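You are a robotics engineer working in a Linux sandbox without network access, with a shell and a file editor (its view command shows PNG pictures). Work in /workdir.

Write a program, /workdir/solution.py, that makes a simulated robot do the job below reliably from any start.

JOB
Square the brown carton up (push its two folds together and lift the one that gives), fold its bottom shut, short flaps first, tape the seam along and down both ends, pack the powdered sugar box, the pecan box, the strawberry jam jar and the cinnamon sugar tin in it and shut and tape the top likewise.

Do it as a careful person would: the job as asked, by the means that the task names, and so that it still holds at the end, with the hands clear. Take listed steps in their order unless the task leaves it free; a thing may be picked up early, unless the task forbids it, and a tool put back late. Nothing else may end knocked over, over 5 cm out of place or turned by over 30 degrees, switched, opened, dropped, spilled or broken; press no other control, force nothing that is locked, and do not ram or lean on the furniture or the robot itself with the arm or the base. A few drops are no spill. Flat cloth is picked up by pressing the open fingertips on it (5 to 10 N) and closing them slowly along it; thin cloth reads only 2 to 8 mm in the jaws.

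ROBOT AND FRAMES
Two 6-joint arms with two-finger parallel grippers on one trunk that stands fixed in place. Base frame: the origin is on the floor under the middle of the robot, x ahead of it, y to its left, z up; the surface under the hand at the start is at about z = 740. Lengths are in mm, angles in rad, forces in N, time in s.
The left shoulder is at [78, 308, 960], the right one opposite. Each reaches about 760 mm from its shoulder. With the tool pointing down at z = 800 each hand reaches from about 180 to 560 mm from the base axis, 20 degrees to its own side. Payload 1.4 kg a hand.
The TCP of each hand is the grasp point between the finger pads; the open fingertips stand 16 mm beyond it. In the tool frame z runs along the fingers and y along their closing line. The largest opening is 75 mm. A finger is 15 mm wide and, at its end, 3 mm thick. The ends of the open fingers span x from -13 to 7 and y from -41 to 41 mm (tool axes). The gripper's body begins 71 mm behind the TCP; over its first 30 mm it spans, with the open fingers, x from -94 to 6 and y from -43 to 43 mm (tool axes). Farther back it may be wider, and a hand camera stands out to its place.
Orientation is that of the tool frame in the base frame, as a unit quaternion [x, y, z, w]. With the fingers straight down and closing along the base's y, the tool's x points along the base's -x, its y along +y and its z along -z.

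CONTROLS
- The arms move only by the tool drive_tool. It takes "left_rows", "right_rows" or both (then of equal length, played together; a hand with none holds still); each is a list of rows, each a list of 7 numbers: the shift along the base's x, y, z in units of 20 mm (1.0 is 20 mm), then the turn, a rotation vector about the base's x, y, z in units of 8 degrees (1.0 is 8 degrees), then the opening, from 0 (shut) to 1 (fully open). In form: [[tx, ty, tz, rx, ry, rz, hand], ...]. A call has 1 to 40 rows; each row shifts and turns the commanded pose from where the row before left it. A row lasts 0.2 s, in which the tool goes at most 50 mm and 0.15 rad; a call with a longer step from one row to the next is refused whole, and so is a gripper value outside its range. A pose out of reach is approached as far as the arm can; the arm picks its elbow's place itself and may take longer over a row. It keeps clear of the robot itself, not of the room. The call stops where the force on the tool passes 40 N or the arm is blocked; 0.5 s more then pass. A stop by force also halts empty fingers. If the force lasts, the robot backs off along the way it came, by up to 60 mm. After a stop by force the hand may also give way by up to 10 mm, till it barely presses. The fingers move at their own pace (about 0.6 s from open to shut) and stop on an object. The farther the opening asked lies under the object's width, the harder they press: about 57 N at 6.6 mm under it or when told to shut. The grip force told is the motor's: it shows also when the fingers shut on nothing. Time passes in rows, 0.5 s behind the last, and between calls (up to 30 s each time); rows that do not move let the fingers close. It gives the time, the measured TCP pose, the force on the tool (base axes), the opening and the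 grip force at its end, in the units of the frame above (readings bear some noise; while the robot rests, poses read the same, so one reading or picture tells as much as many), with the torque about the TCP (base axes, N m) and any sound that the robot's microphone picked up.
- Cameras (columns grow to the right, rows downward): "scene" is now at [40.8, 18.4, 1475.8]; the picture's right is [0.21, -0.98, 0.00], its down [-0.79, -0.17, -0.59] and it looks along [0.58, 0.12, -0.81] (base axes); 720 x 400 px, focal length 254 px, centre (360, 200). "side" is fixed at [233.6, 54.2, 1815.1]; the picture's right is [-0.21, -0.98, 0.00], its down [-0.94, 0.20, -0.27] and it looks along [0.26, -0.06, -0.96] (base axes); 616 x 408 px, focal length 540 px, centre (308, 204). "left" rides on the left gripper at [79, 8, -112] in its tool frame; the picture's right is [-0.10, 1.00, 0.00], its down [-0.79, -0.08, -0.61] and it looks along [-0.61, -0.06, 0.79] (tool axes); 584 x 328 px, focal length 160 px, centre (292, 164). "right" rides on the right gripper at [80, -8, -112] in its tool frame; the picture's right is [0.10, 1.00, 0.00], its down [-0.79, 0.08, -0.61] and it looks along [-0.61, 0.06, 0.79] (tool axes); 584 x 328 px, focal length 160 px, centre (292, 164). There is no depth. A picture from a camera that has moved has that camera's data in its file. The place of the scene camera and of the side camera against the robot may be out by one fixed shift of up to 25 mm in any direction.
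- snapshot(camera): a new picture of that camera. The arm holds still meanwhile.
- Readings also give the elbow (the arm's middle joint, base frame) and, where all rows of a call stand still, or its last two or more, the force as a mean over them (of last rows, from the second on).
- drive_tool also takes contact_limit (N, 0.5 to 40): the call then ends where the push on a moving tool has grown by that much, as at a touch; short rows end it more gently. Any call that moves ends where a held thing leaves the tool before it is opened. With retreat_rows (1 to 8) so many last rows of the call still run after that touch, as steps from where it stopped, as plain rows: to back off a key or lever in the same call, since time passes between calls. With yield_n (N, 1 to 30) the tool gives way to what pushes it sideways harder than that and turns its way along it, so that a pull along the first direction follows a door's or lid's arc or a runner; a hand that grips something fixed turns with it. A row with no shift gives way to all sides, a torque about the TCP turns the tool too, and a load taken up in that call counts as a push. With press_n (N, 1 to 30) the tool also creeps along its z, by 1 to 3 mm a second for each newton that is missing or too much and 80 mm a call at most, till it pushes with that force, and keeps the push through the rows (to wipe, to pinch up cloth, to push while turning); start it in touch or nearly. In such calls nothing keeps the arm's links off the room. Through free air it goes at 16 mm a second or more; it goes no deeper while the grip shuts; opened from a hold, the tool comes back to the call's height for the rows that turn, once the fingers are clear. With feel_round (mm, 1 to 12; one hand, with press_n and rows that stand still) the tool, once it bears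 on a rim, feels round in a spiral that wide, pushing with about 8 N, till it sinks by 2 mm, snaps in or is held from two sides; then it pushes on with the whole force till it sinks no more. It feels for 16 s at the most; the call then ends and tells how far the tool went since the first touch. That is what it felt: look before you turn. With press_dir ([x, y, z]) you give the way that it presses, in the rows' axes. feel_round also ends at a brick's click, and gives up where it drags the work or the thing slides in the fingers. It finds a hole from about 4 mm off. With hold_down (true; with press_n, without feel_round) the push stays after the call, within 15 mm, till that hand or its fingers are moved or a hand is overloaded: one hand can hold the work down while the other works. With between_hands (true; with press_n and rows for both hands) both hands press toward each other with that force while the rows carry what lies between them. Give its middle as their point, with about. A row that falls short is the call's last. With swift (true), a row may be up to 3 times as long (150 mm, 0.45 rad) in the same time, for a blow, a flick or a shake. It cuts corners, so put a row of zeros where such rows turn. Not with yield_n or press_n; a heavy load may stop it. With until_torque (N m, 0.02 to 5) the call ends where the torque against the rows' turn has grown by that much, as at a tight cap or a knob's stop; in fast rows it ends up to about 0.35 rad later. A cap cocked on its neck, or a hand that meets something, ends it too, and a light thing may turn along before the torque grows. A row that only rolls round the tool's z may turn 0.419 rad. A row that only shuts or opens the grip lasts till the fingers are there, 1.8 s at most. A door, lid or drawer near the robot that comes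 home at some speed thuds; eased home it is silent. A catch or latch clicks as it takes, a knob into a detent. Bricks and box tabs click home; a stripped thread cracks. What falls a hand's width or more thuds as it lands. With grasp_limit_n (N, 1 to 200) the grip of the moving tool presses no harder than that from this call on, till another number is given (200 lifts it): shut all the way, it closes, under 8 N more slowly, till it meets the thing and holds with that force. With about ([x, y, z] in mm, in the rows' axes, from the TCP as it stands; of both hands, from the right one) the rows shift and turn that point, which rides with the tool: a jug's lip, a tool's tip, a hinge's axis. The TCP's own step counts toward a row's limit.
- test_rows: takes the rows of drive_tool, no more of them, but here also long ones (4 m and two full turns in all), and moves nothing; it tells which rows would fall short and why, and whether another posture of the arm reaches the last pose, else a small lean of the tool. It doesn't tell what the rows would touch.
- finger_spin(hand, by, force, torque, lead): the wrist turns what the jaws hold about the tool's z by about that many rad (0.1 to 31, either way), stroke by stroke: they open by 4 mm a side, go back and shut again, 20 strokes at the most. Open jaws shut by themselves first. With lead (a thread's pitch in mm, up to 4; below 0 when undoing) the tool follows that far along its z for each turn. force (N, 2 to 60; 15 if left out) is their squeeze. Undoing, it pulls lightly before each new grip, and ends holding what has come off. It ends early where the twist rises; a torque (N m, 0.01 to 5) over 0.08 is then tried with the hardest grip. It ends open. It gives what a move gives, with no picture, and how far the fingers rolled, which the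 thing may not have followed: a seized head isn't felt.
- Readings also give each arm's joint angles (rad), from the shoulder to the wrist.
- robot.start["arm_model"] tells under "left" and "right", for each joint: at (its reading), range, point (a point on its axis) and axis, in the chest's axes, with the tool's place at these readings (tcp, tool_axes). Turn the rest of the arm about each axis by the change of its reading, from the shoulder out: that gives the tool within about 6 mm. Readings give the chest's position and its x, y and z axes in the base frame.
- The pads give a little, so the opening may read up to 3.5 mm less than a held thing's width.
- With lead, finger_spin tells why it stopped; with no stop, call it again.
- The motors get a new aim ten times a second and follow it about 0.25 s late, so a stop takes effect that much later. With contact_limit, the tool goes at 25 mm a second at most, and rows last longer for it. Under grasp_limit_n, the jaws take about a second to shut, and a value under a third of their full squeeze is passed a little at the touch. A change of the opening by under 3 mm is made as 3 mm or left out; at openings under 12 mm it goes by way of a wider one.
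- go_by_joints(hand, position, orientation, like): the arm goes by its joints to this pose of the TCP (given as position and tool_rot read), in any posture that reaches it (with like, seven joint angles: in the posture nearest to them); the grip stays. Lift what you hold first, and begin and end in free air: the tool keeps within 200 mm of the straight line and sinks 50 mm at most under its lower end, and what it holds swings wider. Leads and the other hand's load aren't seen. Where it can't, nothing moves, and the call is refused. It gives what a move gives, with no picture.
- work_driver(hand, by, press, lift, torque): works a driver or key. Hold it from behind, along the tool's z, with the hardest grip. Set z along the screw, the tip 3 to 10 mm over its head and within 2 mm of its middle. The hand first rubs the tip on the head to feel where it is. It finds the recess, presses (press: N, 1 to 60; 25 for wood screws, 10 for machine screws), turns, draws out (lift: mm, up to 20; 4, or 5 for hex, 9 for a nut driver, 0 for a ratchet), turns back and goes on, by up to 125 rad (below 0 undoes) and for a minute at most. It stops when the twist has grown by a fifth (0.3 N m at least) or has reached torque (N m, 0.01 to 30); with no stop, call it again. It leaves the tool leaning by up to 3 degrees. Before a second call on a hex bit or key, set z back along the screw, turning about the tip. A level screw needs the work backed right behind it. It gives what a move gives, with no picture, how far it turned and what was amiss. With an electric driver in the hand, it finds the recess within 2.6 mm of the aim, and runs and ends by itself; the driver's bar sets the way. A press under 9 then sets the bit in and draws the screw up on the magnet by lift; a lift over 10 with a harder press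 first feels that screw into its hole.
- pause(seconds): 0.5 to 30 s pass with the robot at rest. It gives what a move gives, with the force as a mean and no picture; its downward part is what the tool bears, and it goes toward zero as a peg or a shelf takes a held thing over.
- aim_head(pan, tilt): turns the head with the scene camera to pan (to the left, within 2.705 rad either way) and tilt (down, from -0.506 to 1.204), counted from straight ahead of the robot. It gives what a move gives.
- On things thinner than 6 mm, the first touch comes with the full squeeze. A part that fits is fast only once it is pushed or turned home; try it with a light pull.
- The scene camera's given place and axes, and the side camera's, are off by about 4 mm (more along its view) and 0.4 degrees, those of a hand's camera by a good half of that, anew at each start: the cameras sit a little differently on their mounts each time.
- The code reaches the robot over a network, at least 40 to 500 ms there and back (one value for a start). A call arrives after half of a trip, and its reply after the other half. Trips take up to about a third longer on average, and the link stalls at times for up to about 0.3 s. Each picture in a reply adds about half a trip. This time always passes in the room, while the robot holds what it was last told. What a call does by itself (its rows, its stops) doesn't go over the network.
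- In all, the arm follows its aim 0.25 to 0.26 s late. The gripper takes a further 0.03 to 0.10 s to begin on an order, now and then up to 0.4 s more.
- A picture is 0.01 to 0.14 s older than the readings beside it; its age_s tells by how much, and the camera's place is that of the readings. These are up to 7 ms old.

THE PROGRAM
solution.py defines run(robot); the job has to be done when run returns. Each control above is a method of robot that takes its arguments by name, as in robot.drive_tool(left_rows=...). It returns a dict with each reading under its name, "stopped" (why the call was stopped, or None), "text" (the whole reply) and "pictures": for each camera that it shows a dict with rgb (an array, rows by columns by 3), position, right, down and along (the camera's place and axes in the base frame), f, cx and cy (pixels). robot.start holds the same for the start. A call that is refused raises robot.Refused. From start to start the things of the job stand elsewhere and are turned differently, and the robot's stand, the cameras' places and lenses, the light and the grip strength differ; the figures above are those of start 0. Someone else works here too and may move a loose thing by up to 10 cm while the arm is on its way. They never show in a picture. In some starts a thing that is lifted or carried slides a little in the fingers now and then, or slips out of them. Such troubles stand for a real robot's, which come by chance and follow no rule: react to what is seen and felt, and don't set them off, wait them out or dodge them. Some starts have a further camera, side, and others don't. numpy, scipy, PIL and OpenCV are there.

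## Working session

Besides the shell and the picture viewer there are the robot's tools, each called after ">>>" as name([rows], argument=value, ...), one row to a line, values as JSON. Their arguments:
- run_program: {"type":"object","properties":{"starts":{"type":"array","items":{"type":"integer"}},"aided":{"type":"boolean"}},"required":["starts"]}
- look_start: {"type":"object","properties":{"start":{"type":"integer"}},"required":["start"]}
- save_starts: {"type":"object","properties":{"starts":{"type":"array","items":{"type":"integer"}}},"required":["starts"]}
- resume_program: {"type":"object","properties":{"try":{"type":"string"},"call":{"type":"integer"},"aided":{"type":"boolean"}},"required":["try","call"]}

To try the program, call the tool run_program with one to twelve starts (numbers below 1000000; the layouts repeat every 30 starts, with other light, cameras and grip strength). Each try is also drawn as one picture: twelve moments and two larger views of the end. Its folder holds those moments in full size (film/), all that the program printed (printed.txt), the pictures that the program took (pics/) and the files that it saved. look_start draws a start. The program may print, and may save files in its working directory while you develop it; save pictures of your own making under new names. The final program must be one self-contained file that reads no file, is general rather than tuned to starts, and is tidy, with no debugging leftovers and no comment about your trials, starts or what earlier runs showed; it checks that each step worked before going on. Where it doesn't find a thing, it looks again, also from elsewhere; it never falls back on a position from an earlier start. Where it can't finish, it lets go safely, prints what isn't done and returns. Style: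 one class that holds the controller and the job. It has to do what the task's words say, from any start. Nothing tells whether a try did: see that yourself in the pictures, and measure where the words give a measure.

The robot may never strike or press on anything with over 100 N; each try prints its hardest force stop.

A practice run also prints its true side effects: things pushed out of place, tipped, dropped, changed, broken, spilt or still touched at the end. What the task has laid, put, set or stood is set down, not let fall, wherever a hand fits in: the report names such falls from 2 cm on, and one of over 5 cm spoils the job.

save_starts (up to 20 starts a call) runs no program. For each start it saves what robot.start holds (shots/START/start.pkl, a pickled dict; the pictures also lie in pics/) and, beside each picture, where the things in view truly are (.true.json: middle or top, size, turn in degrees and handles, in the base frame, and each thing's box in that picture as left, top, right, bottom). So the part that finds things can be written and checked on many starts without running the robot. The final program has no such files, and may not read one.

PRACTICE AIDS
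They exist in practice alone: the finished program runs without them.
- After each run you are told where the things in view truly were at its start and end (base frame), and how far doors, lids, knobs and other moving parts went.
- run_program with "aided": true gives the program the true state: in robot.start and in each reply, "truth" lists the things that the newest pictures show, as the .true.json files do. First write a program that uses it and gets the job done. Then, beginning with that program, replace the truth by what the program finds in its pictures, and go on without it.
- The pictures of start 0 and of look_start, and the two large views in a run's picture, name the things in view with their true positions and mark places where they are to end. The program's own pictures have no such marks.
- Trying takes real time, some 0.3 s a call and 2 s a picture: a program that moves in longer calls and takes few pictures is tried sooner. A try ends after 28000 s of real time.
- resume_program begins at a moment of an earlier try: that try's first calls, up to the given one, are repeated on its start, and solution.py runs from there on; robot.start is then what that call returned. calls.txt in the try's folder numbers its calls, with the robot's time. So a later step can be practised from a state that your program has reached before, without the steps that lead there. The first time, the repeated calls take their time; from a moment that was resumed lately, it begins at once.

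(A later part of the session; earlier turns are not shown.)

```bash
cd /workdir; cat src/f_tape.py src/g_flip.py src/h_pack.py src/z_main.py
```

```text
    # ------------------------------------------------------------------ taping

    def on_gun(self, up, grip):
        """The right hand round the tape gun's handle, turned no farther than its wrist allows."""
        point = self.gun.foot + rot_z(self.gun.yaw) @ GUN_GRIP
        for skew in range(50):
            w = way(point, rot_z(self.gun.yaw + skew) @ GUN_TOOL, grip=grip, force=ZERO)
            if abs(self.posture('right', w)[0][5]) <= 113:
                break
        return moved(w, vec(-.08, .08, 1) * up, skew=skew)

    def fetch_gun(self):
        self.travel('right', self.on_gun(70, OPEN))
        self.settle('right')
        self.look_at(self.gun, 'right')
        self.go(12, right=self.on_gun(0, OPEN))
        self.go(rows=5, right=way(grip=0), squeeze=200)
        self.gun.held, self.gun.grasp = True, self.on_gun(0, 0)
        axes = self.gun.grasp.rot @ GUN_TOOL.T
        foot = self.gun.grasp.point - axes @ GUN_GRIP
        self.load('right', [block(foot, axes, *part) for part in GUN_PARTS], (4.5, foot + axes @ vec(20, -5, 25)))
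        self.gun.roller = (ROLLER - GUN_GRIP) @ GUN_TOOL
        self.go(12, right=moved(self.gun.grasp, vec(-10, 10, 130)))

    def return_gun(self):
        grasp = self.gun.grasp
        self.travel('right', moved(grasp, vec(-10, 10, 130)), 30)
        self.go(12, right=[moved(grasp, UP * 40), moved(grasp, UP * 6)])
        self.settle('right')
        self.go(3, right=moved(grasp, -2 * UP))
        self.load('right')
        self.go(rows=3, right=grasp)
        self.go(rows=4, right=way(grip=OPEN))
        self.go(15, right=moved(grasp, vec(-10, 10, 110), grip=OPEN))
        yaw = self.gun.yaw + grasp.skew
        self.gun.held, self.gun.yaw, self.gun.foot = False, yaw, grasp.point - rot_z(yaw) @ GUN_GRIP

    def on_seam(self, x, z, lean, push=0., press=0.):
        """The gun's roller in the seam's plane, z above the shut flaps, the handle leaning to the right."""
        gun = frame(self.along(0, -1, 0), self.along(-sin(lean), 0, -cos(lean)))
        return way(self.at(x, 0, self.carton.hinge + 6 + z), gun @ GUN_TOOL, self.gun.roller, 0,
                   self.along(push, 0, -press))

    def backstop(self, out=0., push=0.):
        """The left fingertips on the left end wall, across from the roller."""
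        return way(self.at(-104 - out, 0, self.carton.hinge - 22), self.tool(0, 62, 180), TIP, 0,
                   self.along(push, 0, 0))

    def roll(self, pace, *stops, **others):
        """Takes the roller through stops in the seam's plane; tells how often tape was heard to unroll."""
        before = self.rips
        self.go(pace, right=[self.on_seam(*stop) for stop in stops], **others)
        return self.rips - before

    def roll_seam(self, end):
        """Presses the roller on the right end of the seam and rolls it along."""
        self.roll(6, (85, 30, 5))
        self.settle('right')
        self.look('right')
        rips = self.roll(3, (85, 11, 5), (85, 11, 5, 0, 5))
        self.look('right')
        rips += self.roll(3, (96, 11, 5, 0, 5.5))
        for x in np.linspace(96, end, 3)[1:]:
            self.look('right')
            rips += self.roll(4, (x, 11, 5, 0, 5.5))
        self.roll(8, (end, 11, 5), (end, 45, 5))
        return rips

    def roll_end(self):
        """Rolls tape up the right end wall while the left hand backs the carton."""
        self.travel('left', self.backstop(45))
        self.travel('right', self.on_seam(145, -46, 10), 30)
        self.settle(*HANDS)
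        self.look(*HANDS)
        self.roll(5, (122, -46, 10), left=self.backstop(7))
        self.look('right')
        self.roll(3, (115, -46, 10), left=self.backstop())
        rips = self.roll(4, (115, -46, 10, -2.5), (115, -46, 10, -5.5), left=[self.backstop(0, 2), self.backstop(0, 5)])
        self.look('right')
        rips += self.roll(3, (115, -48, 10, -5.5), (115, -27, 10, -5.5))
        self.look('right')
        rips += self.roll(3, (115, -12, 10, -5.5))
        self.roll(3, (116, -12, 10), (117, 12, 8), (105, 25, 5), left=self.backstop())
        self.let_go(left=self.along(-45, 0, 10))
        return rips

    def tape(self):
        self.fetch_gun()
        self.travel('right', self.on_seam(85, 50, 5), 30)
        self.log('tack', self.roll_seam(20))
        self.let_go(left=self.along(-40, 0, 40))
        for half in range(2):
            if half:
                self.bring_to_spot(1)
                self.bring_to_spot(1)
                self.fetch_gun()
            self.log('end', self.roll_end())
            self.log('seam', self.roll_seam(-15))
            self.return_gun()
            self.look()

    # ------------------------------------------------------------------ turning the carton over

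    def on_ends(self, y, z, out=0., squeeze=0.):
        """A corner of a fingertip of each hand on the carton's end walls, so that it can swing between them."""
        rot = frame(self.along(-.46, .66, -.6), self.along(.15, -.67, -.74))
        finger = -np.sign(rot[:, 1] @ self.along(1, 0, 0)) * (OPEN / 2 + 3)
        return dict(
            left=way(self.at(-104 - out, y, z), self.tool(8, 56, 90), (-9, 0, 16), 0, self.along(squeeze, 0, 0)),
            right=way(self.at(104 + out, y, z), rot, (-9, finger, 16), OPEN, self.along(-squeeze, 0, 0)))

    def between(self, pace, *stages):
        self.go(pace, **{hand: [stage[hand] for stage in stages] for hand in HANDS})

    def on_walls(self, foot, facing, half, out=0., squeeze=0.):
        """A fingertip of each hand on opposite walls; the right one's wall looks toward `facing`."""
        swing, z = .4 * (facing - self.spot.yaw), self.carton.hinge - 20
        left, right = (foot + rot_z(facing) @ p for p in (vec(-half - out, -42, z), vec(half + out, 0, z - 8)))
        line, heading = unit(right - left) * squeeze, self.spot.yaw + swing
        return dict(left=way(left, tool(heading, 53 + z / 7.5, heading + 180), TIP, 0, line),
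                    right=way(right, tool(heading + 135, 33, heading - 45), TIP, 0, -line))

    def bring_to_spot(self, quarters=0):
        """Slides the standing carton onto the work spot between two fingertips, with a quarter turn or none."""
        carton, spot = self.carton, self.spot
        facing = spot.yaw - 90 * quarters + wrap(carton.yaw - spot.yaw, 90)
        half = 104 if abs(wrap(facing - carton.yaw, 180)) < 45 else 74
        for hand, w in self.on_walls(carton.foot, facing, half, 30).items():
            self.travel(hand, w)
        self.settle(*HANDS)
        self.look(*HANDS)
        carton = self.carton
        facing += wrap(carton.yaw - facing, 90)
        self.between(5, self.on_walls(carton.foot, facing, half))
        self.go(rows=4, **self.on_walls(carton.foot, facing, half, squeeze=4))
        tips = [self.where(hand) - self.aim(hand).point for hand in HANDS]
        self.between(7, *(self.on_walls(carton.foot + (spot.foot - carton.foot) * u, facing + (spot.yaw - facing) * u,
                                        half, squeeze=4) for u in np.linspace(0, 1, 2 + 6 * quarters)[1:]))
        self.log('   lag', *(rot_z(spot.yaw).T @ (self.where(hand) - self.aim(hand).point) for hand in HANDS), tips)
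        yaw = carton.yaw + spot.yaw - facing
        carton.foot, carton.yaw = spot.foot, spot.yaw + wrap(yaw - spot.yaw + 45, 180) - 45
        self.let_go(left=rot_z(spot.yaw) @ vec(-40, 0, 10), right=rot_z(spot.yaw) @ vec(35, -35, 50))
        self.look()

    def take_ends(self, y, z):
        for hand, w in self.on_ends(y - 15, z + 45, 45).items():
            self.travel(hand, w)
        self.between(15, self.on_ends(y, z, 25))
        self.settle(*HANDS)
        self.look(*HANDS)
        self.between(5, self.on_ends(y, z))
        self.go(rows=6, **self.on_ends(y, z, squeeze=4.5))

    def leave_ends(self, y, z):
        self.go(rows=4, **self.on_ends(y, z))
        self.between(8, self.on_ends(y, z, 22), self.on_ends(-40, 130, 35))
        for hand in HANDS:
            self.park(hand)
        self.look()

    def centre_open(self):
        """Slides the open carton back to the work spot if it has strayed."""
        def stray():
            return self.spot.foot - self.carton.foot, self.spot.yaw - self.carton.yaw

        if np.linalg.norm(stray()[0]) > 18 or abs(stray()[1]) > 5:
            self.take_ends(0, self.carton.hinge - 30)
            self.carton.foot, self.carton.yaw = self.spot.foot, self.spot.yaw
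            self.between(4, self.on_ends(0, self.carton.hinge - 30, squeeze=4.5))
            self.leave_ends(0, self.carton.hinge - 30)

    def roll_over(self, grasp, high, arc):
        """Lifts the carton below its middle, so that it swings over, and rolls it down on its edge."""
        self.take_ends(*grasp)
        self.between(6, self.on_ends(*high, squeeze=4.5))
        for stop in arc:
            self.between(4, self.on_ends(*stop, squeeze=4.5))
        self.carton.hinge, self.carton.flaps = HINGE_UPRIGHT, dict(left=0, right=0, near=0, far=0)
        self.leave_ends(*arc[-1])

    def turn_over(self):
        for _ in range(4):
            if self.carton.hinge == HINGE_UPRIGHT:
                return
            if self.carton.hinge:
                self.roll_over((-22, 84), (-70, 158), ((-66, 135), (-40, 130), (-10, 119), (22, 98)))
            else:
                self.roll_over((-37, 58), (-45, 142), ((-35, 115), (-16, 92)))
        raise RuntimeError('the carton does not stand on its bottom')

    # ------------------------------------------------------------------ packing

    @staticmethod
    def on_thing(thing, rot, up=0., foot=None, wider=22.):
        """The fingertips round the top of a thing, where it is or with its foot elsewhere."""
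        point = (thing.foot if foot is None else foot) + UP * (thing.size[2] - 13 + up)
        return way(point, rot, TIP, min(OPEN, thing.size[0] + wider), ZERO)

    def choose_take(self, thing, foot=None, yaw=None):
        """The right hand on a thing, tilted as it has to be inside the carton."""
        yaw = thing.yaw if yaw is None else yaw
        wanted = self.carton.yaw + 90 - 90 * thing.end
        cameras = [wanted + by for by in (0, 25, -25, 50, -50)] if thing.round else [yaw + 90, yaw - 90]
        options = ((camera, [self.on_thing(thing, tool(camera, 24, camera), up, foot) for up in (0, 60)])
                   for camera in cameras)
        return self.choose('right', options, self.room(but=thing), bare=0, enough=9)

    def choose_fetch(self, thing):
        """The left hand on a thing, as nearly upright as its reach allows."""
        outward = atan2(*(thing.foot - self.arm['left'].base)[1::-1])
        cameras = [outward + by for by in (180, 150, -150, 120, -120, 90, -90)] if thing.round else [thing.yaw + 90, thing.yaw - 90]
        tilts = [(tilt, square) for tilt in (0, 12, 22, 30, 38) for square in (True, False)]
        rots = [tool(camera + 180 * (cos(camera - outward) < 0) if square else outward, tilt, camera)
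                for tilt, square in sorted(tilts, key=lambda t: t[0] * (2 - t[1])) for camera in cameras]
        options = ((None, [self.on_thing(thing, rot, up) for up in (0, 60)]) for rot in rots)
        return self.choose('left', options, self.room(but=thing), bare=0, enough=9)

    def choose_relay(self, thing, rot):
        """A free place on the table where the left hand can set a thing for the right one."""
        blocks, best = self.room(but=thing), (-1e9, None, None)
        places = [vec(x, y, TABLE) for x in np.arange(self.edge + 55, 500, 25) for y in range(-110, 91, 25)]
        for foot in sorted(places, key=lambda p: np.linalg.norm(p[:2] - (360, 0))):
            if self.gaps(foot[None] + UP * 5, blocks[1:])[0] < 58:
                continue
            for turn in sorted(range(-120, 121, 20), key=abs):
                worth = self.rate('left', [self.on_thing(thing, rot_z(turn) @ rot, up, foot) for up in (0, 60)],
                                  blocks, 0, best[0])
                if worth > best[0]:
                    worth = min(worth, self.choose_take(thing, foot, thing.yaw + turn)[0])
                if worth > best[0]:
                    best = (worth, foot, turn)
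                if worth >= 9:
                    return best
        return best

    def pick(self, hand, thing, choice):
        """Grips a thing lightly and lifts it; looks again on the way, as it may have been moved."""
        self.travel(hand, choice(thing)[2][1])
        self.settle(hand)
        self.look_at(thing, hand)
        low, above = choice(thing)[2]
        self.go(10, **{hand: [above, moved(low, UP * 25)]})
        self.go(6, **{hand: low})
        self.settle(hand)
        self.go(rows=7, squeeze=18, **{hand: way(grip=0)})
        thing.held = True
        self.load(hand, [block(thing.foot, rot_z(thing.yaw), thing.size * vec(-.5, -.5, 0), thing.size * vec(.5, .5, 1))],
                  (1.2, thing.foot))
        self.go(10, **{hand: moved(low, UP * 60, grip=0)})
        self.log('   width', self.width(hand), thing.size)
        return low.rot

    def relay(self, thing):
        """Brings a thing within the right hand's reach."""
        rot = self.pick('left', thing, self.choose_fetch)
        rot = turned(np.cross(rot[:, 1], unit(rot[:, 1] * (1, 1, 0))) * 58) @ rot
        _, foot, turn = self.choose_relay(thing, rot)
        low = self.on_thing(thing, rot_z(turn) @ rot, 0, foot)
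        self.travel('left', moved(low, UP * 50, grip=0), 25)
        self.go(8, left=moved(low, UP * 12, grip=0))
        self.settle('left')
        self.go(3, left=[moved(low, -3 * UP, grip=0), way(force=-2 * UP)])
        self.load('left')
        self.go(rows=4, left=way(grip=low.grip, force=ZERO))
        self.go(12, left=moved(low, UP * 60))
        thing.held, thing.foot, thing.yaw = False, foot, thing.yaw + turn
        self.park('left')

    def in_carton(self, thing, up, out, lean, wider=None):
        """The right hand over a thing's place in the carton, its camera high enough to clear the flaps."""
        camera = 90 - 90 * thing.end
        rot = rot_z(self.carton.yaw) @ rot_x(lean) @ rot_z(out / 6 * thing.row * thing.end) @ tool(camera, 24, camera)
        w = self.on_thing(thing, rot, up, self.at(53 * thing.end, out * thing.row, 4), wider or 0)
        return moved(w, grip=0 if wider is None else w.grip)

    def pack_thing(self, thing):
        if self.choose_take(thing)[0] < 6:
            self.relay(thing)
        self.pick('right', thing, self.choose_take)
        self.travel('right', self.in_carton(thing, 200, 0, 12), 25)
        self.settle('right')
        self.look('right')
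        lean = 9 * thing.row
        self.go(7, right=[self.in_carton(thing, 195, 0, 12), self.in_carton(thing, 130, 0, 3),
                          self.in_carton(thing, 75, 12, lean / 2)])
        self.go(5, right=[self.in_carton(thing, 50, 30, lean), self.in_carton(thing, 11, 30, lean)])
        self.load('right')
        self.go(rows=4, right=self.in_carton(thing, 11, 30, lean, 11))
        self.go(7, right=[self.in_carton(thing, *stop, 11) for stop in
                          ((45, 29, lean), (75, 12, lean / 2), (130, 0, 3), (190, 0, 12))])
        self.look('right')

    def pack(self):
        self.centre_open()
        for name, end, row in (('sugar', -1, 1), ('pecan', -1, -1), ('jar', 1, 1), ('tin', 1, -1)):
            thing = self.things[name]
            thing.end, thing.row, thing.round = end, row, end > 0
            self.pack_thing(thing)

    # ------------------------------------------------------------------ the job

    def choose_spot(self):
        self.spot = Record(foot=vec(435, -225, TABLE), yaw=-61.)

    def prepare(self):
        for hand in HANDS:
            self.step(hand, UP * max(0, 970 - self.where(hand)[2]))
        self.go(40, by_joints=True, **{hand: way(vec(330, 440 * side, 970), tool(20 * side, 20, 180 + 20 * side))
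                                       for hand, side in zip(HANDS, (1, -1))})
        self.survey()
        self.choose_spot()

    def steps(self):
        return [('find the things', self.prepare),
                ('slide the carton within reach', self.slide_flat),
                ('square the carton up', self.square_up),
                ('stand the carton up', lambda: self.stand_up(HINGE_INVERTED)),
                ('fold the short bottom flaps', self.fold_shorts),
                ('fold the long bottom flaps', self.fold_longs),
                ('tape the bottom', self.tape),
                ('turn the carton over', self.turn_over),
                ('pack the things', self.pack),
                ('fold the short top flaps', self.fold_shorts),
                ('fold the long top flaps', self.fold_longs),
                ('tape the top', self.tape)]

    def work(self):
        steps = self.steps()
        for k, (name, step) in enumerate(steps):
            try:
                step()
            except (RuntimeError, self.robot.Refused) as trouble:
                print(f'Stopped: {trouble}. Not done:', '; '.join(name for name, _ in steps[k:]))
                return


def run(robot):
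    Packer(robot).work()
```

```bash
cd /workdir; cat dev/aid.py dev/ds.py dev/off.py dev/s5.py dev/vis0.py tools/mk2.sh tools/lg.sh tools/lt.sh tools/crop.py; cat dev/lays.py
```

```text
# ======================= practice harness (never part of the final program)
import pickle, glob, sys, time, os, json
np.set_printoptions(precision=0, suppress=True, linewidth=200)
CFG = dict(stop=None, pics=True, vision=False)
NAMES = {'powdered sugar box': 'sugar', 'pecan box': 'pecan', 'strawberry jam jar': 'jar', 'cinnamon sugar tin': 'tin'}
def true_carton(T, th0=2.):
    """R, O (front wall centre), theta, flap angles by true name"""
    th = th0
    for k, f in (('left wall', lambda v: v), ('right wall', lambda v: v), ('back wall', lambda v: 180 - v)):
        if k in T: th = f(T[k]['now']); break
    u = vec(cos(th), 0, sin(th)); n = vec(-sin(th), 0, cos(th))
    W = {'front': vec(0, 0, 0), 'left': vec(-100, 0, 1.9) + 70 * u + 1.9 * n, 'right': vec(100, 0, 1.9) + 70 * u - 1.9 * n, 'back': vec(0, 0, 3.8) + 140 * u}
    M = []; Q = []
    if 'carton' in T and T['carton']['size'][2] < 10: M.append(vec(0, 0, 0)); Q.append(T['carton']['centre'])
    for w, c in W.items():
        if w + ' wall' in T: M.append(c); Q.append(T[w + ' wall']['centre'])
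        for e, s in (('bottom', -1), ('top', 1)):
            t = T.get(f'{w} {e} flap')
            if t: M.append(c + vec(0, s * (55.6 if w in ('front', 'back') else 51.8), 0)); Q.append(t['pivot'])
    if len(M) < 3: return None
    M = np.array(M); Q = np.array(Q, float)
    if np.linalg.svd(M - M.mean(0))[1][1] < 20: return None
    R = Rotation.align_vectors(Q - Q.mean(0), M - M.mean(0))[0].as_matrix(); O = Q.mean(0) - R @ M.mean(0)
    return dict(R=R, O=O, th=th, c=O + R @ (vec(0, 0, 1.9) + 70 * u), W={w: O + R @ c for w, c in W.items()}, fl={k[:-5]: t['now'] for k, t in T.items() if 'flap' in k})
def as_record(t, old=None):
    R, th = t['R'], t['th']
    if abs(R[2, 1]) > .7:
        X = R[:, 0] * np.sign(R[:, 0] @ rot_z(old.yaw if old is not None else -80)[:, 0]); yaw = atan2(X[1], X[0]); C = rot_z(yaw); end = 'top' if R[2, 1] > 0 else 'bottom'
        loc = {w: C.T @ (p - t['c']) for w, p in t['W'].items()}
        who = dict(left=min(loc, key=lambda w: loc[w][0]), right=max(loc, key=lambda w: loc[w][0]), near=min(loc, key=lambda w: loc[w][1]), far=max(loc, key=lambda w: loc[w][1]))
        d = loc[who['far']] - loc[who['near']]
        fl = {k: t['fl'].get(f'{w} {end}', old.flaps[k] if old is not None and old.hinge else 0) for k, w in who.items()}
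        return Record(foot=vec(*t['c'][:2], TABLE), yaw=yaw, shear=atan2(d[1], d[0]), hinge=HINGE_INVERTED if t['c'][2] > 835 else HINGE_UPRIGHT, flaps=fl)
    X = R[:, 0] * np.sign(-R[1, 0]); low = min(('front', 'back'), key=lambda w: t['W'][w][2])
    return Record(foot=vec(*t['W'][low][:2], TABLE), yaw=atan2(X[1], X[0]), shear=th, hinge=0, flaps={})
class Dev(Packer):
    def __init__(s, robot):
        super().__init__(robot); s.n = 0; s.k = 0; s.rips = 0; s.th = 2.; s.T = {}; s.t0 = time.time()
        if robot.start['t'] > 0:
            for f in sorted(glob.glob('/workdir/runs/*/marks.json'), reverse=True):
                hit = [m for m in json.load(open(f)) if -.01 < robot.start['t'] - m[0] < 6 and np.abs(vec(*m[1], *m[2]) - vec(*robot.start['left_position'], *robot.start['right_position'])).max() < 3]
                if hit: s.__dict__.update(pickle.load(open(f[:-10] + f'state{hit[-1][3]}.pkl', 'rb'))); s.k = CFG.get('k', s.k); s.choose_spot(); break
            else: raise SystemExit(f'no state {robot.start["t"]} {robot.start["left_position"]} {robot.start["right_position"]}')
        for a in s.arm.values():
            if not isinstance(a.cargo, list): a.cargo = []; a.outline = []
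        s.logf = open('log.txt', 'w'); s.marks = []; s.shots = []; s.truths = robot.start.get('truth') or []
    def log(s, *a): print(*a, file=s.logf, flush=True)
    def truth(s): return {t['name'].replace('brown carton ', '').replace('brown ', ''): t for t in s.truths}
    def state(s):
        t = true_carton(s.truth(), s.th)
        if not t: return ''
        s.th = t['th']; r = as_record(t); R = t['R']; tilt = max(min(abs(R[2, i]), np.sqrt(max(0, 1 - R[2, i] ** 2))) for i in range(3))
        return f"| c {t['c'][0]:.0f},{t['c'][1]:.0f},{t['c'][2] - 740:.0f} yaw {r.yaw:.0f} th {r.shear:.0f} " + (f"up {np.round(R[2] * 100).astype(int).tolist()} " if tilt > .015 else '') + ' '.join(f"{k[0]}{k.split()[1][0].upper()}={v:.0f}" for k, v in sorted(t['fl'].items(), key=lambda x: x[0].split()[::-1]) if abs(v) > 1.5)
    def felt(s, h):
        a = s.arm[h]; q = s.joints(h); qc = s.solve(h, *a.command)[0]; f, sag = s.lag(h, q, np.radians(a.push) * STIFFNESS)
        tau = STIFFNESS * np.radians(qc - q - a.trim - a.slack * f - sag)
        if a.weight: tau = tau - s.torques(h, q, UP * a.weight[0], a.weight[1])
        J = np.array([s.torques(h, q, e, a.at) for e in LEVEL]); W = 1 / (STIFFNESS * np.radians(f))
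        return np.linalg.lstsq((J * W).T, tau * W, rcond=None)[0]
    def call(s, control, **kw):
        r = super().call(control, **kw); s.n += 1
        if r.get('truth') is not None: s.truths = r['truth']
        f = sys._getframe(1)
        while f.f_code.co_name in ('play', 'go', 'step', 'call', 'picture'): f = f.f_back
        who = f.f_code.co_name + (':' + f.f_back.f_code.co_name if f.f_code.co_name in ('travel', 'settle', 'park') else f':{f.f_lineno - f.f_code.co_firstlineno}')
        if control == 'snapshot':
            s.shots.append(dict(n=s.n, cam=kw['camera'], who=who, step=s.k, truth=s.truth(), pic={k: v for k, v in r['pictures'][kw['camera']].items() if k != 'rgb'}, carton=pickle.loads(pickle.dumps(s.carton)),
                                q={h: s.joints(h) for h in HANDS}, arm={h: pickle.loads(pickle.dumps(s.arm[h])) for h in HANDS}, read={h: s.reading(h) for h in HANDS}, w={h: s.width(h) for h in HANDS}, head=s.reply.get('head pan, tilt')))
        if control == 'drive_tool':
            C = rot_z(s.carton.yaw) if s.carton else LEVEL; o = ''
            for h in HANDS:
                if h + '_rows' in kw and not who.startswith('travel') or r['stopped']:
                    p = C.T @ (s.where(h) - s.carton.foot) if s.carton else s.where(h)
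                    o += f"{h[0]}({p[0]:.0f},{p[1]:.0f},{p[2]:.0f}) e{C.T @ (s.where(h) - s.aim(h).point)} F{np.round(C.T @ s.felt(h), 0)} w{s.width(h):.0f} ".replace('. ', ' ').replace('.]', ']').replace('  ', ' ').replace('[ ', '[').replace('-0 ', '0 ').replace('-0]', '0]')
            g = s.truth().get('red tape gun')
            if g and s.gun and s.gun.held and o and s.carton:
                G = s.reading('right')[1] @ GUN_TOOL.T; u = unit(vec(*g['handles'][0]) - g['centre']); u0 = unit(vec(-94, -17, 0))
                G = Rotation.align_vectors([u, G[:, 2]], [u0, UP], [10, 1])[0].as_matrix(); t = true_carton(s.truth(), s.th); c = as_record(t) if t else s.carton
                o += f"R{rot_z(c.yaw).T @ (g['centre'] + G @ (ROLLER - vec(0, 0, 29)) - c.foot) - UP * (c.hinge + 6)} ".replace('.', '')
            for k, v in NAMES.items():
                t = s.truth().get(k)
                if t and v in s.things and hasattr(s.things[v], 'row') and s.things[v] is [x for x in s.things.values() if hasattr(x, 'row')][-1]: o += f"{v}{C.T @ (vec(*t['centre']) - s.carton.foot)} h{t['foot_top_z'][0] - 740:.0f},{t['foot_top_z'][1] - t['foot_top_z'][0]:.0f} ".replace('.', '')
            extra = [l[:170] for l in r['text'].split('\n') if not l.startswith(('t:', 'left_', 'right_', 'chest', 'head', 'left joints', 'right joints', 'stop'))] + ([r['stopped'][:110]] if r['stopped'] else [])
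            if r['stopped'] and 'left the tool' not in r['stopped'] or 'out of reach' in r['text']: s.bad = getattr(s, 'bad', 0) + 1
            if not who.startswith('settle') or extra: s.log(f"#{s.n} {who} {o}{s.state()}", *[' >>' + e for e in extra if e])
            if getattr(s, 'bad', 0) > CFG.get('bad', 3): s.bad = 0; raise RuntimeError('too many stops')
        return r
    def mark(s):
        st = {k: v for k, v in s.__dict__.items() if k not in ('robot', 'reply', 'logf', 'marks', 'shots', 'truths', 'shapes', 't0')}
        pickle.dump(st, open(f'state{s.n}.pkl', 'wb')); r = s.reply
        s.marks.append([r['t'], list(r['left_position']), list(r['right_position']), s.n]); json.dump(s.marks, open('marks.json', 'w')); pickle.dump(s.shots, open('shots.pkl', 'wb'))
    def choose(s, hand, options, *a, **k):
        b = super().choose(hand, options, *a, **k); f = sys._getframe(1)
        if not any(k in g.f_code.co_name for g in (f, f.f_back) for k in ('rate_', 'better_')): s.log(f'   {f.f_code.co_name} {b[0]:.0f} {b[1]}')
        return b
    def work(s):
        steps = s.steps(); out = []
        try:
            while s.k < len(steps) and s.k != CFG['stop']:
                name, step = steps[s.k]; s.log(f'== {s.k} {name} (call {s.n})'); out.append(f'{s.k}@{s.n}')
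                step(); s.k += 1; s.mark()
        except RuntimeError as e: print('FAILED', e); s.log('FAILED', e)
        finally: pickle.dump(s.shots, open('shots.pkl', 'wb'))
        print(*out, f'end@{s.n} real {time.time() - s.t0:.0f}s', s.state())
class Aided(Dev):
    def survey(s):
        s.call('aim_head', pan=-.25, tilt=.95); s.call('snapshot', camera='scene'); s.sync(); T = s.truth()
        s.things = {v: Record(foot=vec(*T[k]['centre'][:2], T[k]['foot_top_z'][0]), yaw=T[k]['yaw'], size=vec(*T[k]['size']), held=False) for k, v in NAMES.items()}
        s.tray = Record(foot=vec(*np.mean([t.foot[:2] for t in s.things.values()], 0), TABLE), yaw=s.things['pecan'].yaw, size=vec(204, 204, 13), held=False)
        s.edge = float(EDGES[int(np.argmin(np.linalg.norm(np.array(EDGES)[:, :2] - s.carton.foot[:2], axis=1)))][2])
        s.go(40, by_joints=True, right=way(vec(400, -540, 960), tool(-20, 15, 160))); s.call('snapshot', camera='right'); g = s.truth()['red tape gun']
        s.gun = Record(foot=vec(*g['centre'][:2], TABLE), yaw=g['yaw'], held=False); s.log('gun', s.gun); s.call('snapshot', camera='scene')
    def sync(s):
        t = true_carton(s.truth(), s.th)
        if t: s.th = t['th']; s.carton = as_record(t, s.carton)
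    def look(s, *hands, **k):
        for c in (*(hands if CFG['pics'] else ()), *(['scene'] if CFG['pics'] or not hands else [])): s.call('snapshot', camera=c)
        s.sync(); g = s.truth().get('red tape gun')
        if 'right' in hands and s.gun.held and g:
            G = s.reading('right')[1] @ GUN_TOOL.T; u = unit(vec(*g['handles'][0]) - g['centre']); u0 = unit(vec(-94, -17, 0))
            G = Rotation.align_vectors([u, G[:, 2]], [u0, UP], [10, 1])[0].as_matrix()
            s.arm['right'].bias = s.arm['right'].bias + g['centre'] + G @ (ROLLER - vec(0, 0, 29)) - s.where('right')
    def return_gun(s):
        s.arm['right'].bias = ZERO; super().return_gun()
    def look_at(s, thing, hand):
        if CFG['pics']: s.call('snapshot', camera=hand)
        T = s.truth()
        if thing is not s.gun: s.log('   at', thing.foot)
        if thing is s.gun:
            g = T.get('red tape gun')
            if g: thing.foot = vec(*g['centre'][:2], TABLE); thing.yaw = g['yaw']; s.log('   gun', thing.foot, thing.yaw, 'skew', s.on_gun(0, 0).skew)
        for k, v in NAMES.items():
            if s.things[v] is thing and k in T: thing.foot = vec(*T[k]['centre'][:2], T[k]['foot_top_z'][0]); thing.yaw = T[k]['yaw']
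def run(robot):
    (Dev if CFG['vision'] else Aided)(robot).work()
"""picture datasets: shots(run) -> list of dicts with rgb"""
import pickle,glob,json,cv2,numpy as np,os
def shots(run,load=True):
    d=f'/workdir/runs/{run}'; S=pickle.load(open(d+'/shots.pkl','rb'))
    fs=sorted((f for f in glob.glob(d+'/pics/*.png') if not os.path.basename(f).startswith('000_')),key=lambda f:int(os.path.basename(f).split('_')[0]))
    fs=fs[len(fs)-len(S):]
    for s,f in zip(S,fs):
        assert s['cam'] in f,(s['cam'],f); s['file']=f; s['run']=run
        if load: s['pic']['rgb']=cv2.imread(f)[...,::-1].copy()
    return S
"""offline: a Packer on an ideal robot in one of the saved layouts"""
import sys,glob,json,pickle,time
sys.path.insert(0,'/workdir/dev')
import lays
exec(''.join(open(f).read() for f in sorted(glob.glob('/workdir/src/*.py'))))
exec(open('/workdir/dev/edges.py').read())
np.set_printoptions(precision=0,suppress=True,linewidth=200)
NAMES={'powdered sugar box':'sugar','pecan box':'pecan','strawberry jam jar':'jar','cinnamon sugar tin':'tin'}
class Fake:
    Refused=KeyError
    def __init__(s,st): s.start=pickle.load(open(f'/workdir/shots/{st}/start.pkl','rb'))
class Off(Packer):
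    def __init__(s,st,verbose=False):
        super().__init__(Fake(st)); L=lays.layout(st); s.verbose=verbose; s.stage=''
        s.carton=Record(foot=L['O'],yaw=L['Y'],shear=2,hinge=0,flaps={}); s.edge=EDGES[st][2]
        s.things={NAMES[k]:Record(foot=vec(*t['centre'][:2],744),yaw=t['yaw'],size=vec(*t['size']),held=False) for k,t in L['items'].items()}
        s.tray=Record(foot=L['tray'][0],yaw=L['tray'][1],size=vec(204,204,13),held=False)
        G=json.load(open('/workdir/dev/guns.json')) if glob.glob('/workdir/dev/guns.json') else {}
        g=L['gun'] or (str(st) in G and (vec(*G[str(st)][:2],740),G[str(st)][2])) or (vec(s.edge+215,L['O'][1]-340,740),8); s.gun=Record(foot=g[0],yaw=g[1],held=False); s.choose_spot()
        for h in HANDS: sd=s.arm[h].side; s.arm[h].q=s.posture(h,way(vec(330,440*sd,970),tool(20*sd,20,180+20*sd)))[0]
    def where(s,h): return s.aim(h).point
    def settle(s,*a): pass
    def log(s,*a): pass
    def look(s,*a,**k): pass
    def look_at(s,*a,**k): pass
    def take_over(s,h):
        if not hasattr(s.arm[h],'q'): super().take_over(h)
    def play(s,plan,rest,squeeze):
        f=sys._getframe(1)
        while f.f_code.co_name in ('play','go','step'): f=f.f_back
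        trav=f.f_code.co_name=='travel'
        if trav: f=f.f_back
        n=len(next(iter(plan.values()))); mg={h:99 for h in plan}; cl={h:(99,'') for h in plan}; hh=99
        for i in sorted({*range(0,n,2),n-1}):
            for h,st in plan.items(): a=s.arm[h]; a.q,a.grip,a.force,a.at=st[i]
            for h in plan:
                a=s.arm[h]; mg[h]=min(mg[h],s.rate(h,[s.aim(h)])); o=HANDS[h=='left']
                cl[h]=min(cl[h],min((s.clearance(h,a.q,max(a.grip,50*bool(a.cargo)),[b]),f'room{j}') for j,b in enumerate(s.room(False,s.gun if 'gun' in f.f_code.co_name else f.f_locals.get('thing'))) if j),(s.clearance(h,a.q,a.grip,s.room(False)[:1],25)+5,'table'),(s.clearance(h,a.q,max(a.grip,50*bool(a.cargo)),s.carton_blocks() if trav else s.plates(),0 if trav or 'pack_thing'==f.f_code.co_name else 30),'carton'),(s.clearance(h,a.q,a.grip,s.hand_blocks(o)),'hand'))
        bad=any(mg[h]<4 or cl[h][0]<6 for h in plan)
        if s.verbose or bad: print(f"   {f.f_code.co_name}:{f.f_lineno-f.f_code.co_firstlineno}{'T' if trav else ''} n{n}",*[f'{h[0]} ik {mg[h]:.0f} {cl[h][1]} {cl[h][0]:.0f};' for h in plan])
        return True
    def plates(s):
        c=s.carton
        if not c.hinge: return [block(ZERO,LEVEL,(0,0,0),(1,1,1))]
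        A=rot_z(c.yaw); top=c.hinge+6+FLAP*max(0,cos(max(c.flaps['near'],c.flaps['far'])))
        return [block(c.foot,A,(-102,g*70,0),(102,g*74,top-6)) for g in (1,-1)]+[block(c.foot,A,(g*100,-70,0),(g*104,70,c.hinge+2+FLAP*(c.flaps['left']+c.flaps['right']<5)*('pack' in s.stage))) for g in (1,-1)]
exec(open('/workdir/dev/off.py').read())
st=int(sys.argv[1]); P=Off(st,verbose='v' in sys.argv[2])
if len(sys.argv)>3: x,y,a=map(float,sys.argv[3].split(',')); P.spot=Record(foot=vec(x,y,TABLE),yaw=a)
P.carton=Record(foot=P.spot.foot,yaw=P.spot.yaw,shear=90,hinge=HINGE_INVERTED,flaps=dict(left=0,right=0,near=0,far=0))
a,b=map(int,sys.argv[4].split(',')) if len(sys.argv)>4 else (4,99)
if a>7: P.carton.hinge=HINGE_UPRIGHT
for name,step in P.steps()[a:b]:
    print(name); P.stage=name; step()
import cv2
from scipy.ndimage import map_coordinates
from scipy.optimize import least_squares
class Cam:
    def __init__(s,d):
        s.p=np.array(d['position'],float); R=np.c_[d['right'],d['down'],d['along']]; u,_,vt=np.linalg.svd(R); s.R=u@vt
        s.f=d['f']; s.c=V(d['cx'],d['cy']); s.rgb=d['rgb']
    def proj(s,X,p=None,R=None):
        Y=(np.asarray(X,float)-(s.p if p is None else p))@(s.R if R is None else R)
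        return Y[...,:2]/np.maximum(Y[...,2:],1)*s.f+s.c-0.5
    def ray(s,uv):
        uv=(np.asarray(uv,float)+0.5-s.c)/s.f; return np.concatenate([uv,np.ones_like(uv[...,:1])],-1)@s.R.T
    def onz(s,uv,z):
        d=s.ray(uv); return s.p+d*((z-s.p[2])/d[...,2:])
def loadcam(f):
    d=json.load(open(f[:-4]+'.json')); d['rgb']=cv2.imread(f)[...,::-1].copy(); return Cam(d)
def flat_segs():
    S=[]
    def line(*p): S.extend(zip(p,p[1:]))
    for g in (1,-1):
        line((-100,g*127.2,3.8),(40,g*127.2,3.8))
        line((40,g*127.2,12.5),(240,g*127.2,12.5),(240,g*55.6,12.5),(40,g*55.6,12.5),(40,g*127.2,12.5))
        line((-100,g*51.8,7.6),(40,g*51.8,12.5))
        line((-100,g*127.2,3.8),(-100,0,3.8)); line((240,g*55.6,12.5),(240,0,12.5))
    return np.array(S,float)
def draw(cam,segs,sc=2,col=(0,255,0),im=None):
    if im is None: im=cv2.resize(cam.rgb[...,::-1],None,fx=sc,fy=sc,interpolation=cv2.INTER_CUBIC)
    for a,b in segs:
        X=a+(b-a)*np.linspace(0,1,12)[:,None]; X=X[((X-cam.p)@cam.R)[:,2]>15]
        if len(X)>1: cv2.polylines(im,[np.int32(((cam.proj(X)+0.5)*sc-0.5)*8)],False,col,1,cv2.LINE_AA,3)
    return im
#!/bin/bash
# mk2.sh [python statement for CFG] [extra files]
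cd /workdir; cfg="$1"; shift; cat src/*.py dev/edges.py dev/aid.py "$@" > solution.py; echo "CFG.update($cfg)" >> solution.py; python3 -m pyflakes solution.py 2>/dev/null | grep -v "imported but\|redefinition"; python3 -c "import ast;ast.parse(open('solution.py').read())"
#!/bin/bash
# lg.sh run start from to : log lines of calls from..to without travels
awk -v a=${3:-0} -v b=${4:-99999} '/^#/{n=substr($1,2)+0} n>=a&&n<=b' /workdir/runs/$1_start$2/log.txt | grep -v "travel:[a-z_]* |[^>]*$" | cut -c1-${5:-190}
#!/bin/bash
/workdir/tools/lg.sh $1 $2 $3 $4 200 | sed 's/ c / /; s/yaw //; s/[blrf]B=\(9[01]\|8[89]\) //g; s/ w22//; s/e\[[^]]*\] //g; s/roll:[0-9] r([^)]*) //; s/heard: //; s/ th 8[6-9]//; s/,126 / /; s/  */ /g; s/\[ /[/g' | cut -c1-${5:-130}
import sys,cv2
sys.path.insert(0,'tools')
from sheet import sheet
# out cols scale file:x0,y0,x1,y1 ...
out=sys.argv[1];cols=int(sys.argv[2]);sc=float(sys.argv[3]);ims=[];lab=[]
for a in sys.argv[4:]:
    f,_,b=a.partition(':'); im=cv2.imread(f)
    if b:
        x0,y0,x1,y1=map(int,b.split(',')); im=im[y0:y1,x0:x1]
    ims.append(im); lab.append(f.split('/')[-1][:-4])
sheet(ims,out,cols,sc,lab)
import sys,glob,json; sys.path.insert(0,'/workdir/dev')
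from lib1 import *
def things(s):
    T={}
    for f in glob.glob(f'/workdir/shots/{s}/pics/*.true.json'):
        for t in json.load(open(f))['things']: T[t['name']]=t
    return T
def layout(s):
    T=things(s); t=T['brown carton left top flap']; b=T['brown carton left bottom flap']
    if 'brown carton' in T: O=V(*T['brown carton']['centre'][:2],740); Y=T['brown carton']['yaw']
    else:
        d=V(*t['pivot'])-V(*b['pivot']); Y=np.degrees(np.arctan2(d[1],d[0]))-90; O=(V(*t['pivot'])+V(*b['pivot']))/2+Rz(Y)@V(30,0,0); O[2]=740
    I={k:t for k,t in T.items() if any(w in k for w in(' box','jar','tin'))}
    g=T.get('red tape gun'); tr=T.get('toppings tray')
    return dict(O=O,Y=Y,items=I,gun=g and (V(*g['centre'][:2],740),g['yaw']),tray=(V(*np.mean([t['centre'][:2] for t in I.values()],0),740),next(iter(I.values()))['yaw']),other={k:t for k,t in T.items() if not any(w in k for w in('carton',' box','jar','tin','tray','gun'))})
if __name__=='__main__':
    for s in range(30):
        L=layout(s); C=Rz(L['Y']); O=L['O']; loc=lambda p:((p-O)@C)[:2].round()
        tc=L['tray'][0]; cor=np.array([loc(tc+Rz(L['tray'][1])@V(a*100,b*100,0)) for a in np.linspace(-1,1,11) for b in np.linspace(-1,1,11)]); m=abs(cor[:,1])<130
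        it=max([loc(V(*t['centre']))[0]+35 for t in L['items'].values() if abs(loc(V(*t['centre']))[1])<165],default=-999)
        gg=None
        if L['gun']: G=np.array([loc(L['gun'][0]+Rz(L['gun'][1])@V(*p,0)) for p in [(-153,-6),(-80,-6),(33,62),(70,50),(-5,50),(143,-30)]]); gg=G[:,0].min()
        lf=O+C@V(-100,0,0); rf=O+C@V(240,0,0)
        print(s,O[:2],round(L['Y']),'dL',round(np.hypot(*(lf[:2]-[60,300]))),'dR',round(np.hypot(*(rf[:2]-[60,-300]))),'trayX',cor[m,0].max() if m.any() else None,'itemX',it,'gunX',gg,[(k,t['centre'][:2]) for k,t in L['other'].items()])
```

View /workdir/view/a.png

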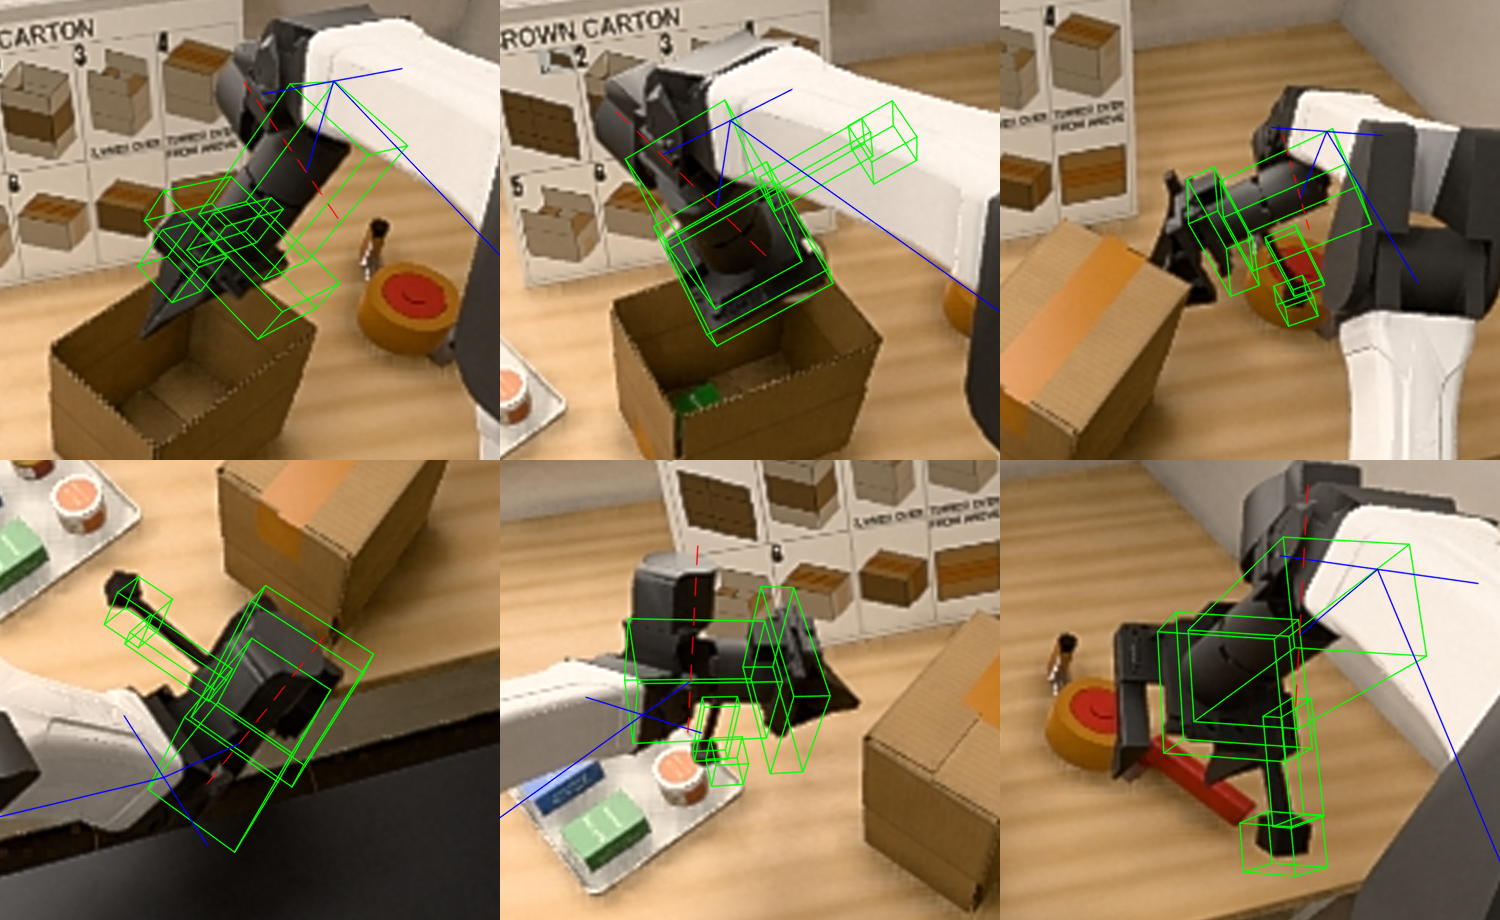

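```bash
cd /workdir; tools/lg.sh 087 0 286 400 230 | head -70; ls runs/087_start0/pics | tail -30; cat dev/s6.py
```

```text
#289 between:1 l(-133,-1,77) e[-4 -1 -2] F[1 0 -1] w0 r(129,-2,76) e[0 -2 -3] F[0 1 0] w75 | c 437,-220,58 yaw -54 th 93 bB=90 fB=90 lB=90 rB=90
#296 between:1 l(-107,-1,78) e[-3 -1 -1] F[2 1 -1] w0 r(103,-2,77) e[-1 -2 -2] F[0 0 0] w75 | c 437,-219,58 yaw -54 th 93 bB=90 fB=90 lB=90 rB=90
#297 take_ends:7 l(-104,-1,82) e[0 -1 3] F[4 0 0] w0 r(98,-3,78) e[-6 -3 -2] F[-4 0 0] w74 | c 441,-215,58 yaw -57 th 93 bB=90 fB=90 lB=90 rB=90
#298 between:1 l(-103,0,83) e[1 0 4] F[5 0 -1] w0 r(100,-1,78) e[-4 -1 -1] F[-4 0 0] w74 | c 440,-220,58 yaw -64 th 93 bB=90 fB=90 lB=90 rB=90
#299 leave_ends:1 l(-106,2,78) e[-2 2 -1] F[1 0 -1] w0 r(104,-2,78) e[0 -2 -1] F[0 1 0] w75 | c 440,-220,58 yaw -64 th 93 bB=90 fB=90 lB=90 rB=90
#300 between:1 l(-141,-39,132) e[-2 1 2] F[2 0 -1] w0 r(138,-42,127) e[-1 -2 -3] F[0 0 0] w75 | c 440,-220,58 yaw -64 th 93 lB=90 rB=90
   choose_take -117 -242.0
   choose_fetch 9 None
#304 travel:pick sugar[-295  290   22] h4,36 | c 440,-220,58 yaw -65 th 93 fB=90 lB=90
   at [575. 171. 744.]
   choose_fetch 9 None
#307 pick:6 l(-295,289,52) e[0 -1 0] F[-1 0 2] w72 sugar[-295  290   22] h4,36 | c 440,-220,58 yaw -65 th 93 fB=90 lB=90
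#308 pick:7 l(-294,290,29) e[0 0 2] F[0 0 1] w72 sugar[-295  290   22] h4,36 | c 440,-220,58 yaw -65 th 93 fB=90 lB=90
#309 pick:9 l(-295,289,28) e[0 -1 1] F[-1 0 2] w50 sugar[-295  293   22] h4,36 | c 440,-220,58 yaw -65 th 93 fB=90 lB=90
#310 pick:13 l(-295,290,89) e[0 0 2] F[0 0 0] w50 sugar[-295  293   81] h63,36 | c 440,-220,58 yaw -65 th 93 fB=90 lB=90
   width 49.6 [50. 80. 36.]
   choose_take 19 -62.0
   choose_take 19 -42.0
   choose_take 13 -62.0
   choose_take 19 -42.0
   choose_take 16 -62.0
   choose_take 19 -42.0
   choose_take 15 -242.0
   choose_take 19 -42.0
   choose_take 19 -242.0
   choose_take 19 -42.0
   choose_take 19 -242.0
   choose_take 11 -42.0
#311 travel:relay sugar[-326   46   65] h46,38 | c 440,-220,58 yaw -64 th 93 fB=90 lB=90 rB=90
#312 relay:7 l(-324,44,36) e[-1 2 1] F[0 0 0] w50 sugar[-326   47   28] h9,38 | c 440,-220,58 yaw -64 th 93 fB=90 lB=90 rB=90
#313 relay:9 l(-321,45,25) e[2 2 5] F[2 1 -7] w49 sugar[-323   49   18] h0,36 | c 440,-220,58 yaw -64 th 93 fB=90 lB=90 rB=90
#314 relay:11 l(-326,43,18) e[-2 0 -2] F[-1 -1 2] w72 sugar[-323   49   18] h0,36 | c 440,-220,58 yaw -64 th 93 fB=90 lB=90 rB=90
#315 relay:12 l(-327,43,83) e[-3 1 0] F[0 -1 0] w72 sugar[-323   49   18] h0,36 | c 440,-220,58 yaw -64 th 93 fB=90 lB=90 rB=90
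#316 travel:park sugar[-323   49   18] h0,36 | c 440,-220,58 yaw -64 th 93 bB=90 fB=90 lB=90
   choose_take 11 -42.0
#317 travel:pick sugar[-323   49   18] h0,36 | c 440,-220,58 yaw -65 th 93 bB=90 fB=90 lB=90 rB=90
   at [339.  90. 740.]
   choose_take 19 -222.0
#320 pick:6 r(-324,51,53) e[-9 29 -25] F[2 -1 5] w72 sugar[-297   35   18] h0,36 | c 440,-220,58 yaw -65 th 93 bB=90 fB=90 lB=90 rB=90
#321 pick:6 r(-323,48,47) e[1 -1 -1] F[0 0 1] w72 sugar[-297   35   18] h0,36 | c 440,-220,58 yaw -65 th 93 bB=90 fB=90 lB=90 rB=90
#322 pick:7 r(-324,48,39) e[-1 -1 16] F[-2 1 -4] w72 sugar[-297   35   18] h0,36 | c 440,-220,58 yaw -65 th 93 bB=90 fB=90 lB=90 rB=90
#326 pick:9 r(-333,45,37) e[-9 -4 14] F[0 1 -6] w45 sugar[-302   39   18] h0,36 | c 440,-220,58 yaw -65 th 93 bB=90 fB=90 lB=90 rB=90
#327 pick:13 r(-327,48,83) e[-3 -1 0] F[2 0 4] w17 sugar[-302   39   18] h0,36 | c 440,-220,58 yaw -65 th 93 bB=90 fB=90 lB=90 rB=90
   width 17.4 [50. 80. 36.]
#328 travel:pack_thing sugar[-302   39   18] h0,36 | c 440,-220,58 yaw -64 th 93 bB=90 fB=90 lB=90 rB=90
#332 pack_thing:8 r(-54,12,104) e[-1 0 2] F[0 0 -1] w0 sugar[-302   39   18] h0,36 | c 440,-220,58 yaw -64 th 93 bB=90 fB=90 lB=90 rB=90
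#333 pack_thing:10 r(-45,53,57) e[8 23 19] F[-1 -3 -1] w0 sugar[-302   39   18] h0,36 | c 443,-220,63 yaw -64 th 93 up [2, 100, -5] bB=90 fB=90 lB=90 rB=90  >>the right forearm leant on something, up to 7 N
#334 pack_thing:12 r(-45,53,56) e[8 23 18] F[-1 -3 0] w61 sugar[-302   39   18] h0,36 | c 468,-193,63 yaw -80 th 93 up [0, 100, -8] bB=90 fB=90 lB=90 rB=90 bT=8  >>the right forearm leant on something, up to 10 N
#335 pack_thing:13 r(-54,-1,217) e[-1 -1 0] F[0 0 1] w61 sugar[-302   39   18] h0,36 | c 449,-198,58 yaw -80 th 93 bB=90 fB=90 rB=90  >>the right forearm leant on something, up to 10 N
   choose_take -45 -242.0
   choose_fetch 10 None
#338 travel:pick pecan[-311   95   20] h4,32 | c 449,-198,58 yaw -80 th 93 fB=90 rB=90
   at [491. 125. 744.]
   choose_fetch 10 None
#343 pick:6 l(-313,94,49) e[-1 -1 1] F[0 0 3] w72 pecan[-311   95   20] h4,32 | c 449,-198,58 yaw -80 th 93 fB=90 rB=90
#344 pick:7 l(-312,95,24) e[0 0 1] F[0 0 2] w72 pecan[-311   95   20] h4,32 | c 449,-198,58 yaw -80 th 93 fB=90 rB=90
#348 pick:9 l(-304,99,27) e[7 4 4] F[-1 0 -3] w47 pecan[-313  101   20] h4,32 | c 449,-198,58 yaw -80 th 93 fB=90 rB=90
#349 pick:13 l(-311,92,84) e[0 -3 1] F[0 0 2] w47 pecan[-318   93   74] h57,35 | c 449,-198,58 yaw -80 th 93 fB=90 rB=90
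   width 47.0 [48. 76. 32.]
   choose_take 15 -62.0
   choose_take -2 -82.0
   choose_take 15 -22.0
   choose_take -11 -2.0
   choose_take -55 -142.0
   choose_take -51 -162.0
   choose_take -51 -162.0
   choose_take -55 -142.0
   choose_take -54 -122.0
   choose_take 14 -62.0
   choose_take -33 -262.0
422_scene.json
422_scene.png
427_right.json
427_right.png
428_scene.json
428_scene.png
433_left.json
433_left.png
453_right.json
453_right.png
460_right.json
460_right.png
461_scene.json
461_scene.png
466_right.json
466_right.png
467_scene.json
467_scene.png
470_left.json
470_left.png
487_right.json
487_right.png
499_right.json
499_right.png
500_scene.json
500_scene.png
505_right.json
505_right.png
506_scene.json
506_scene.png
exec(open('/workdir/dev/off.py').read())
P=Off(0); res=[]
def pres(h,t,c,x,y,up,press,grip):
    rot=P.tool(h,t,c); side=np.sign(rot[:,1]@P.along(0,1,0))
    return way(P.at(x,y,P.carton.hinge+6+up),rot,(-3,side*grip/2,16),grip,-press*UP)
def keep(t,x,up): return way(P.at(x,0,P.carton.hinge+6+up),P.tool(0,t,180),(7,0,16),30,-9*UP)
for h,t,c,x in product((60,100,140,180),(8,16),(-25,-10,180,165,-165),(74,80)):
    ik=cl=ck=99
    for hinge in (HINGE_INVERTED,HINGE_UPRIGHT):
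        P.carton=Record(foot=P.spot.foot,yaw=P.spot.yaw,shear=90,hinge=hinge,flaps={})
        W=[pres(h,t,c,x,20,45,0,0),pres(h,t,c,x,20,0,11,0),pres(h,t,c,x,21,0,16,42),pres(h,t,c,x,21,50,0,42)]
        ik=min(ik,P.rate('right',W))
        for L in (P.on_long_flap(1,74),P.on_long_flap(-1,0),P.on_long_flap(-1,74)): cl=min(cl,P.rate('right',W[1:3],P.hand_blocks('left',L),0)) 
        ck=min(ck,min(P.clearance('right',P.posture('right',W[2])[0],42,P.hand_blocks('left',keep(45,-58,u))) for u in (0,30)))
    res.append((min(ik,cl,ck),h,t,c,x,ik,cl,ck))
for r in sorted(res)[::-1][:14]: print(np.round(r))
for t in (40,45,50,55,60):
  for hinge in (HINGE_INVERTED,HINGE_UPRIGHT):
    P.carton.hinge=hinge; print(t,round(P.rate('left',[keep(t,-58,0)])),end='; ')
```

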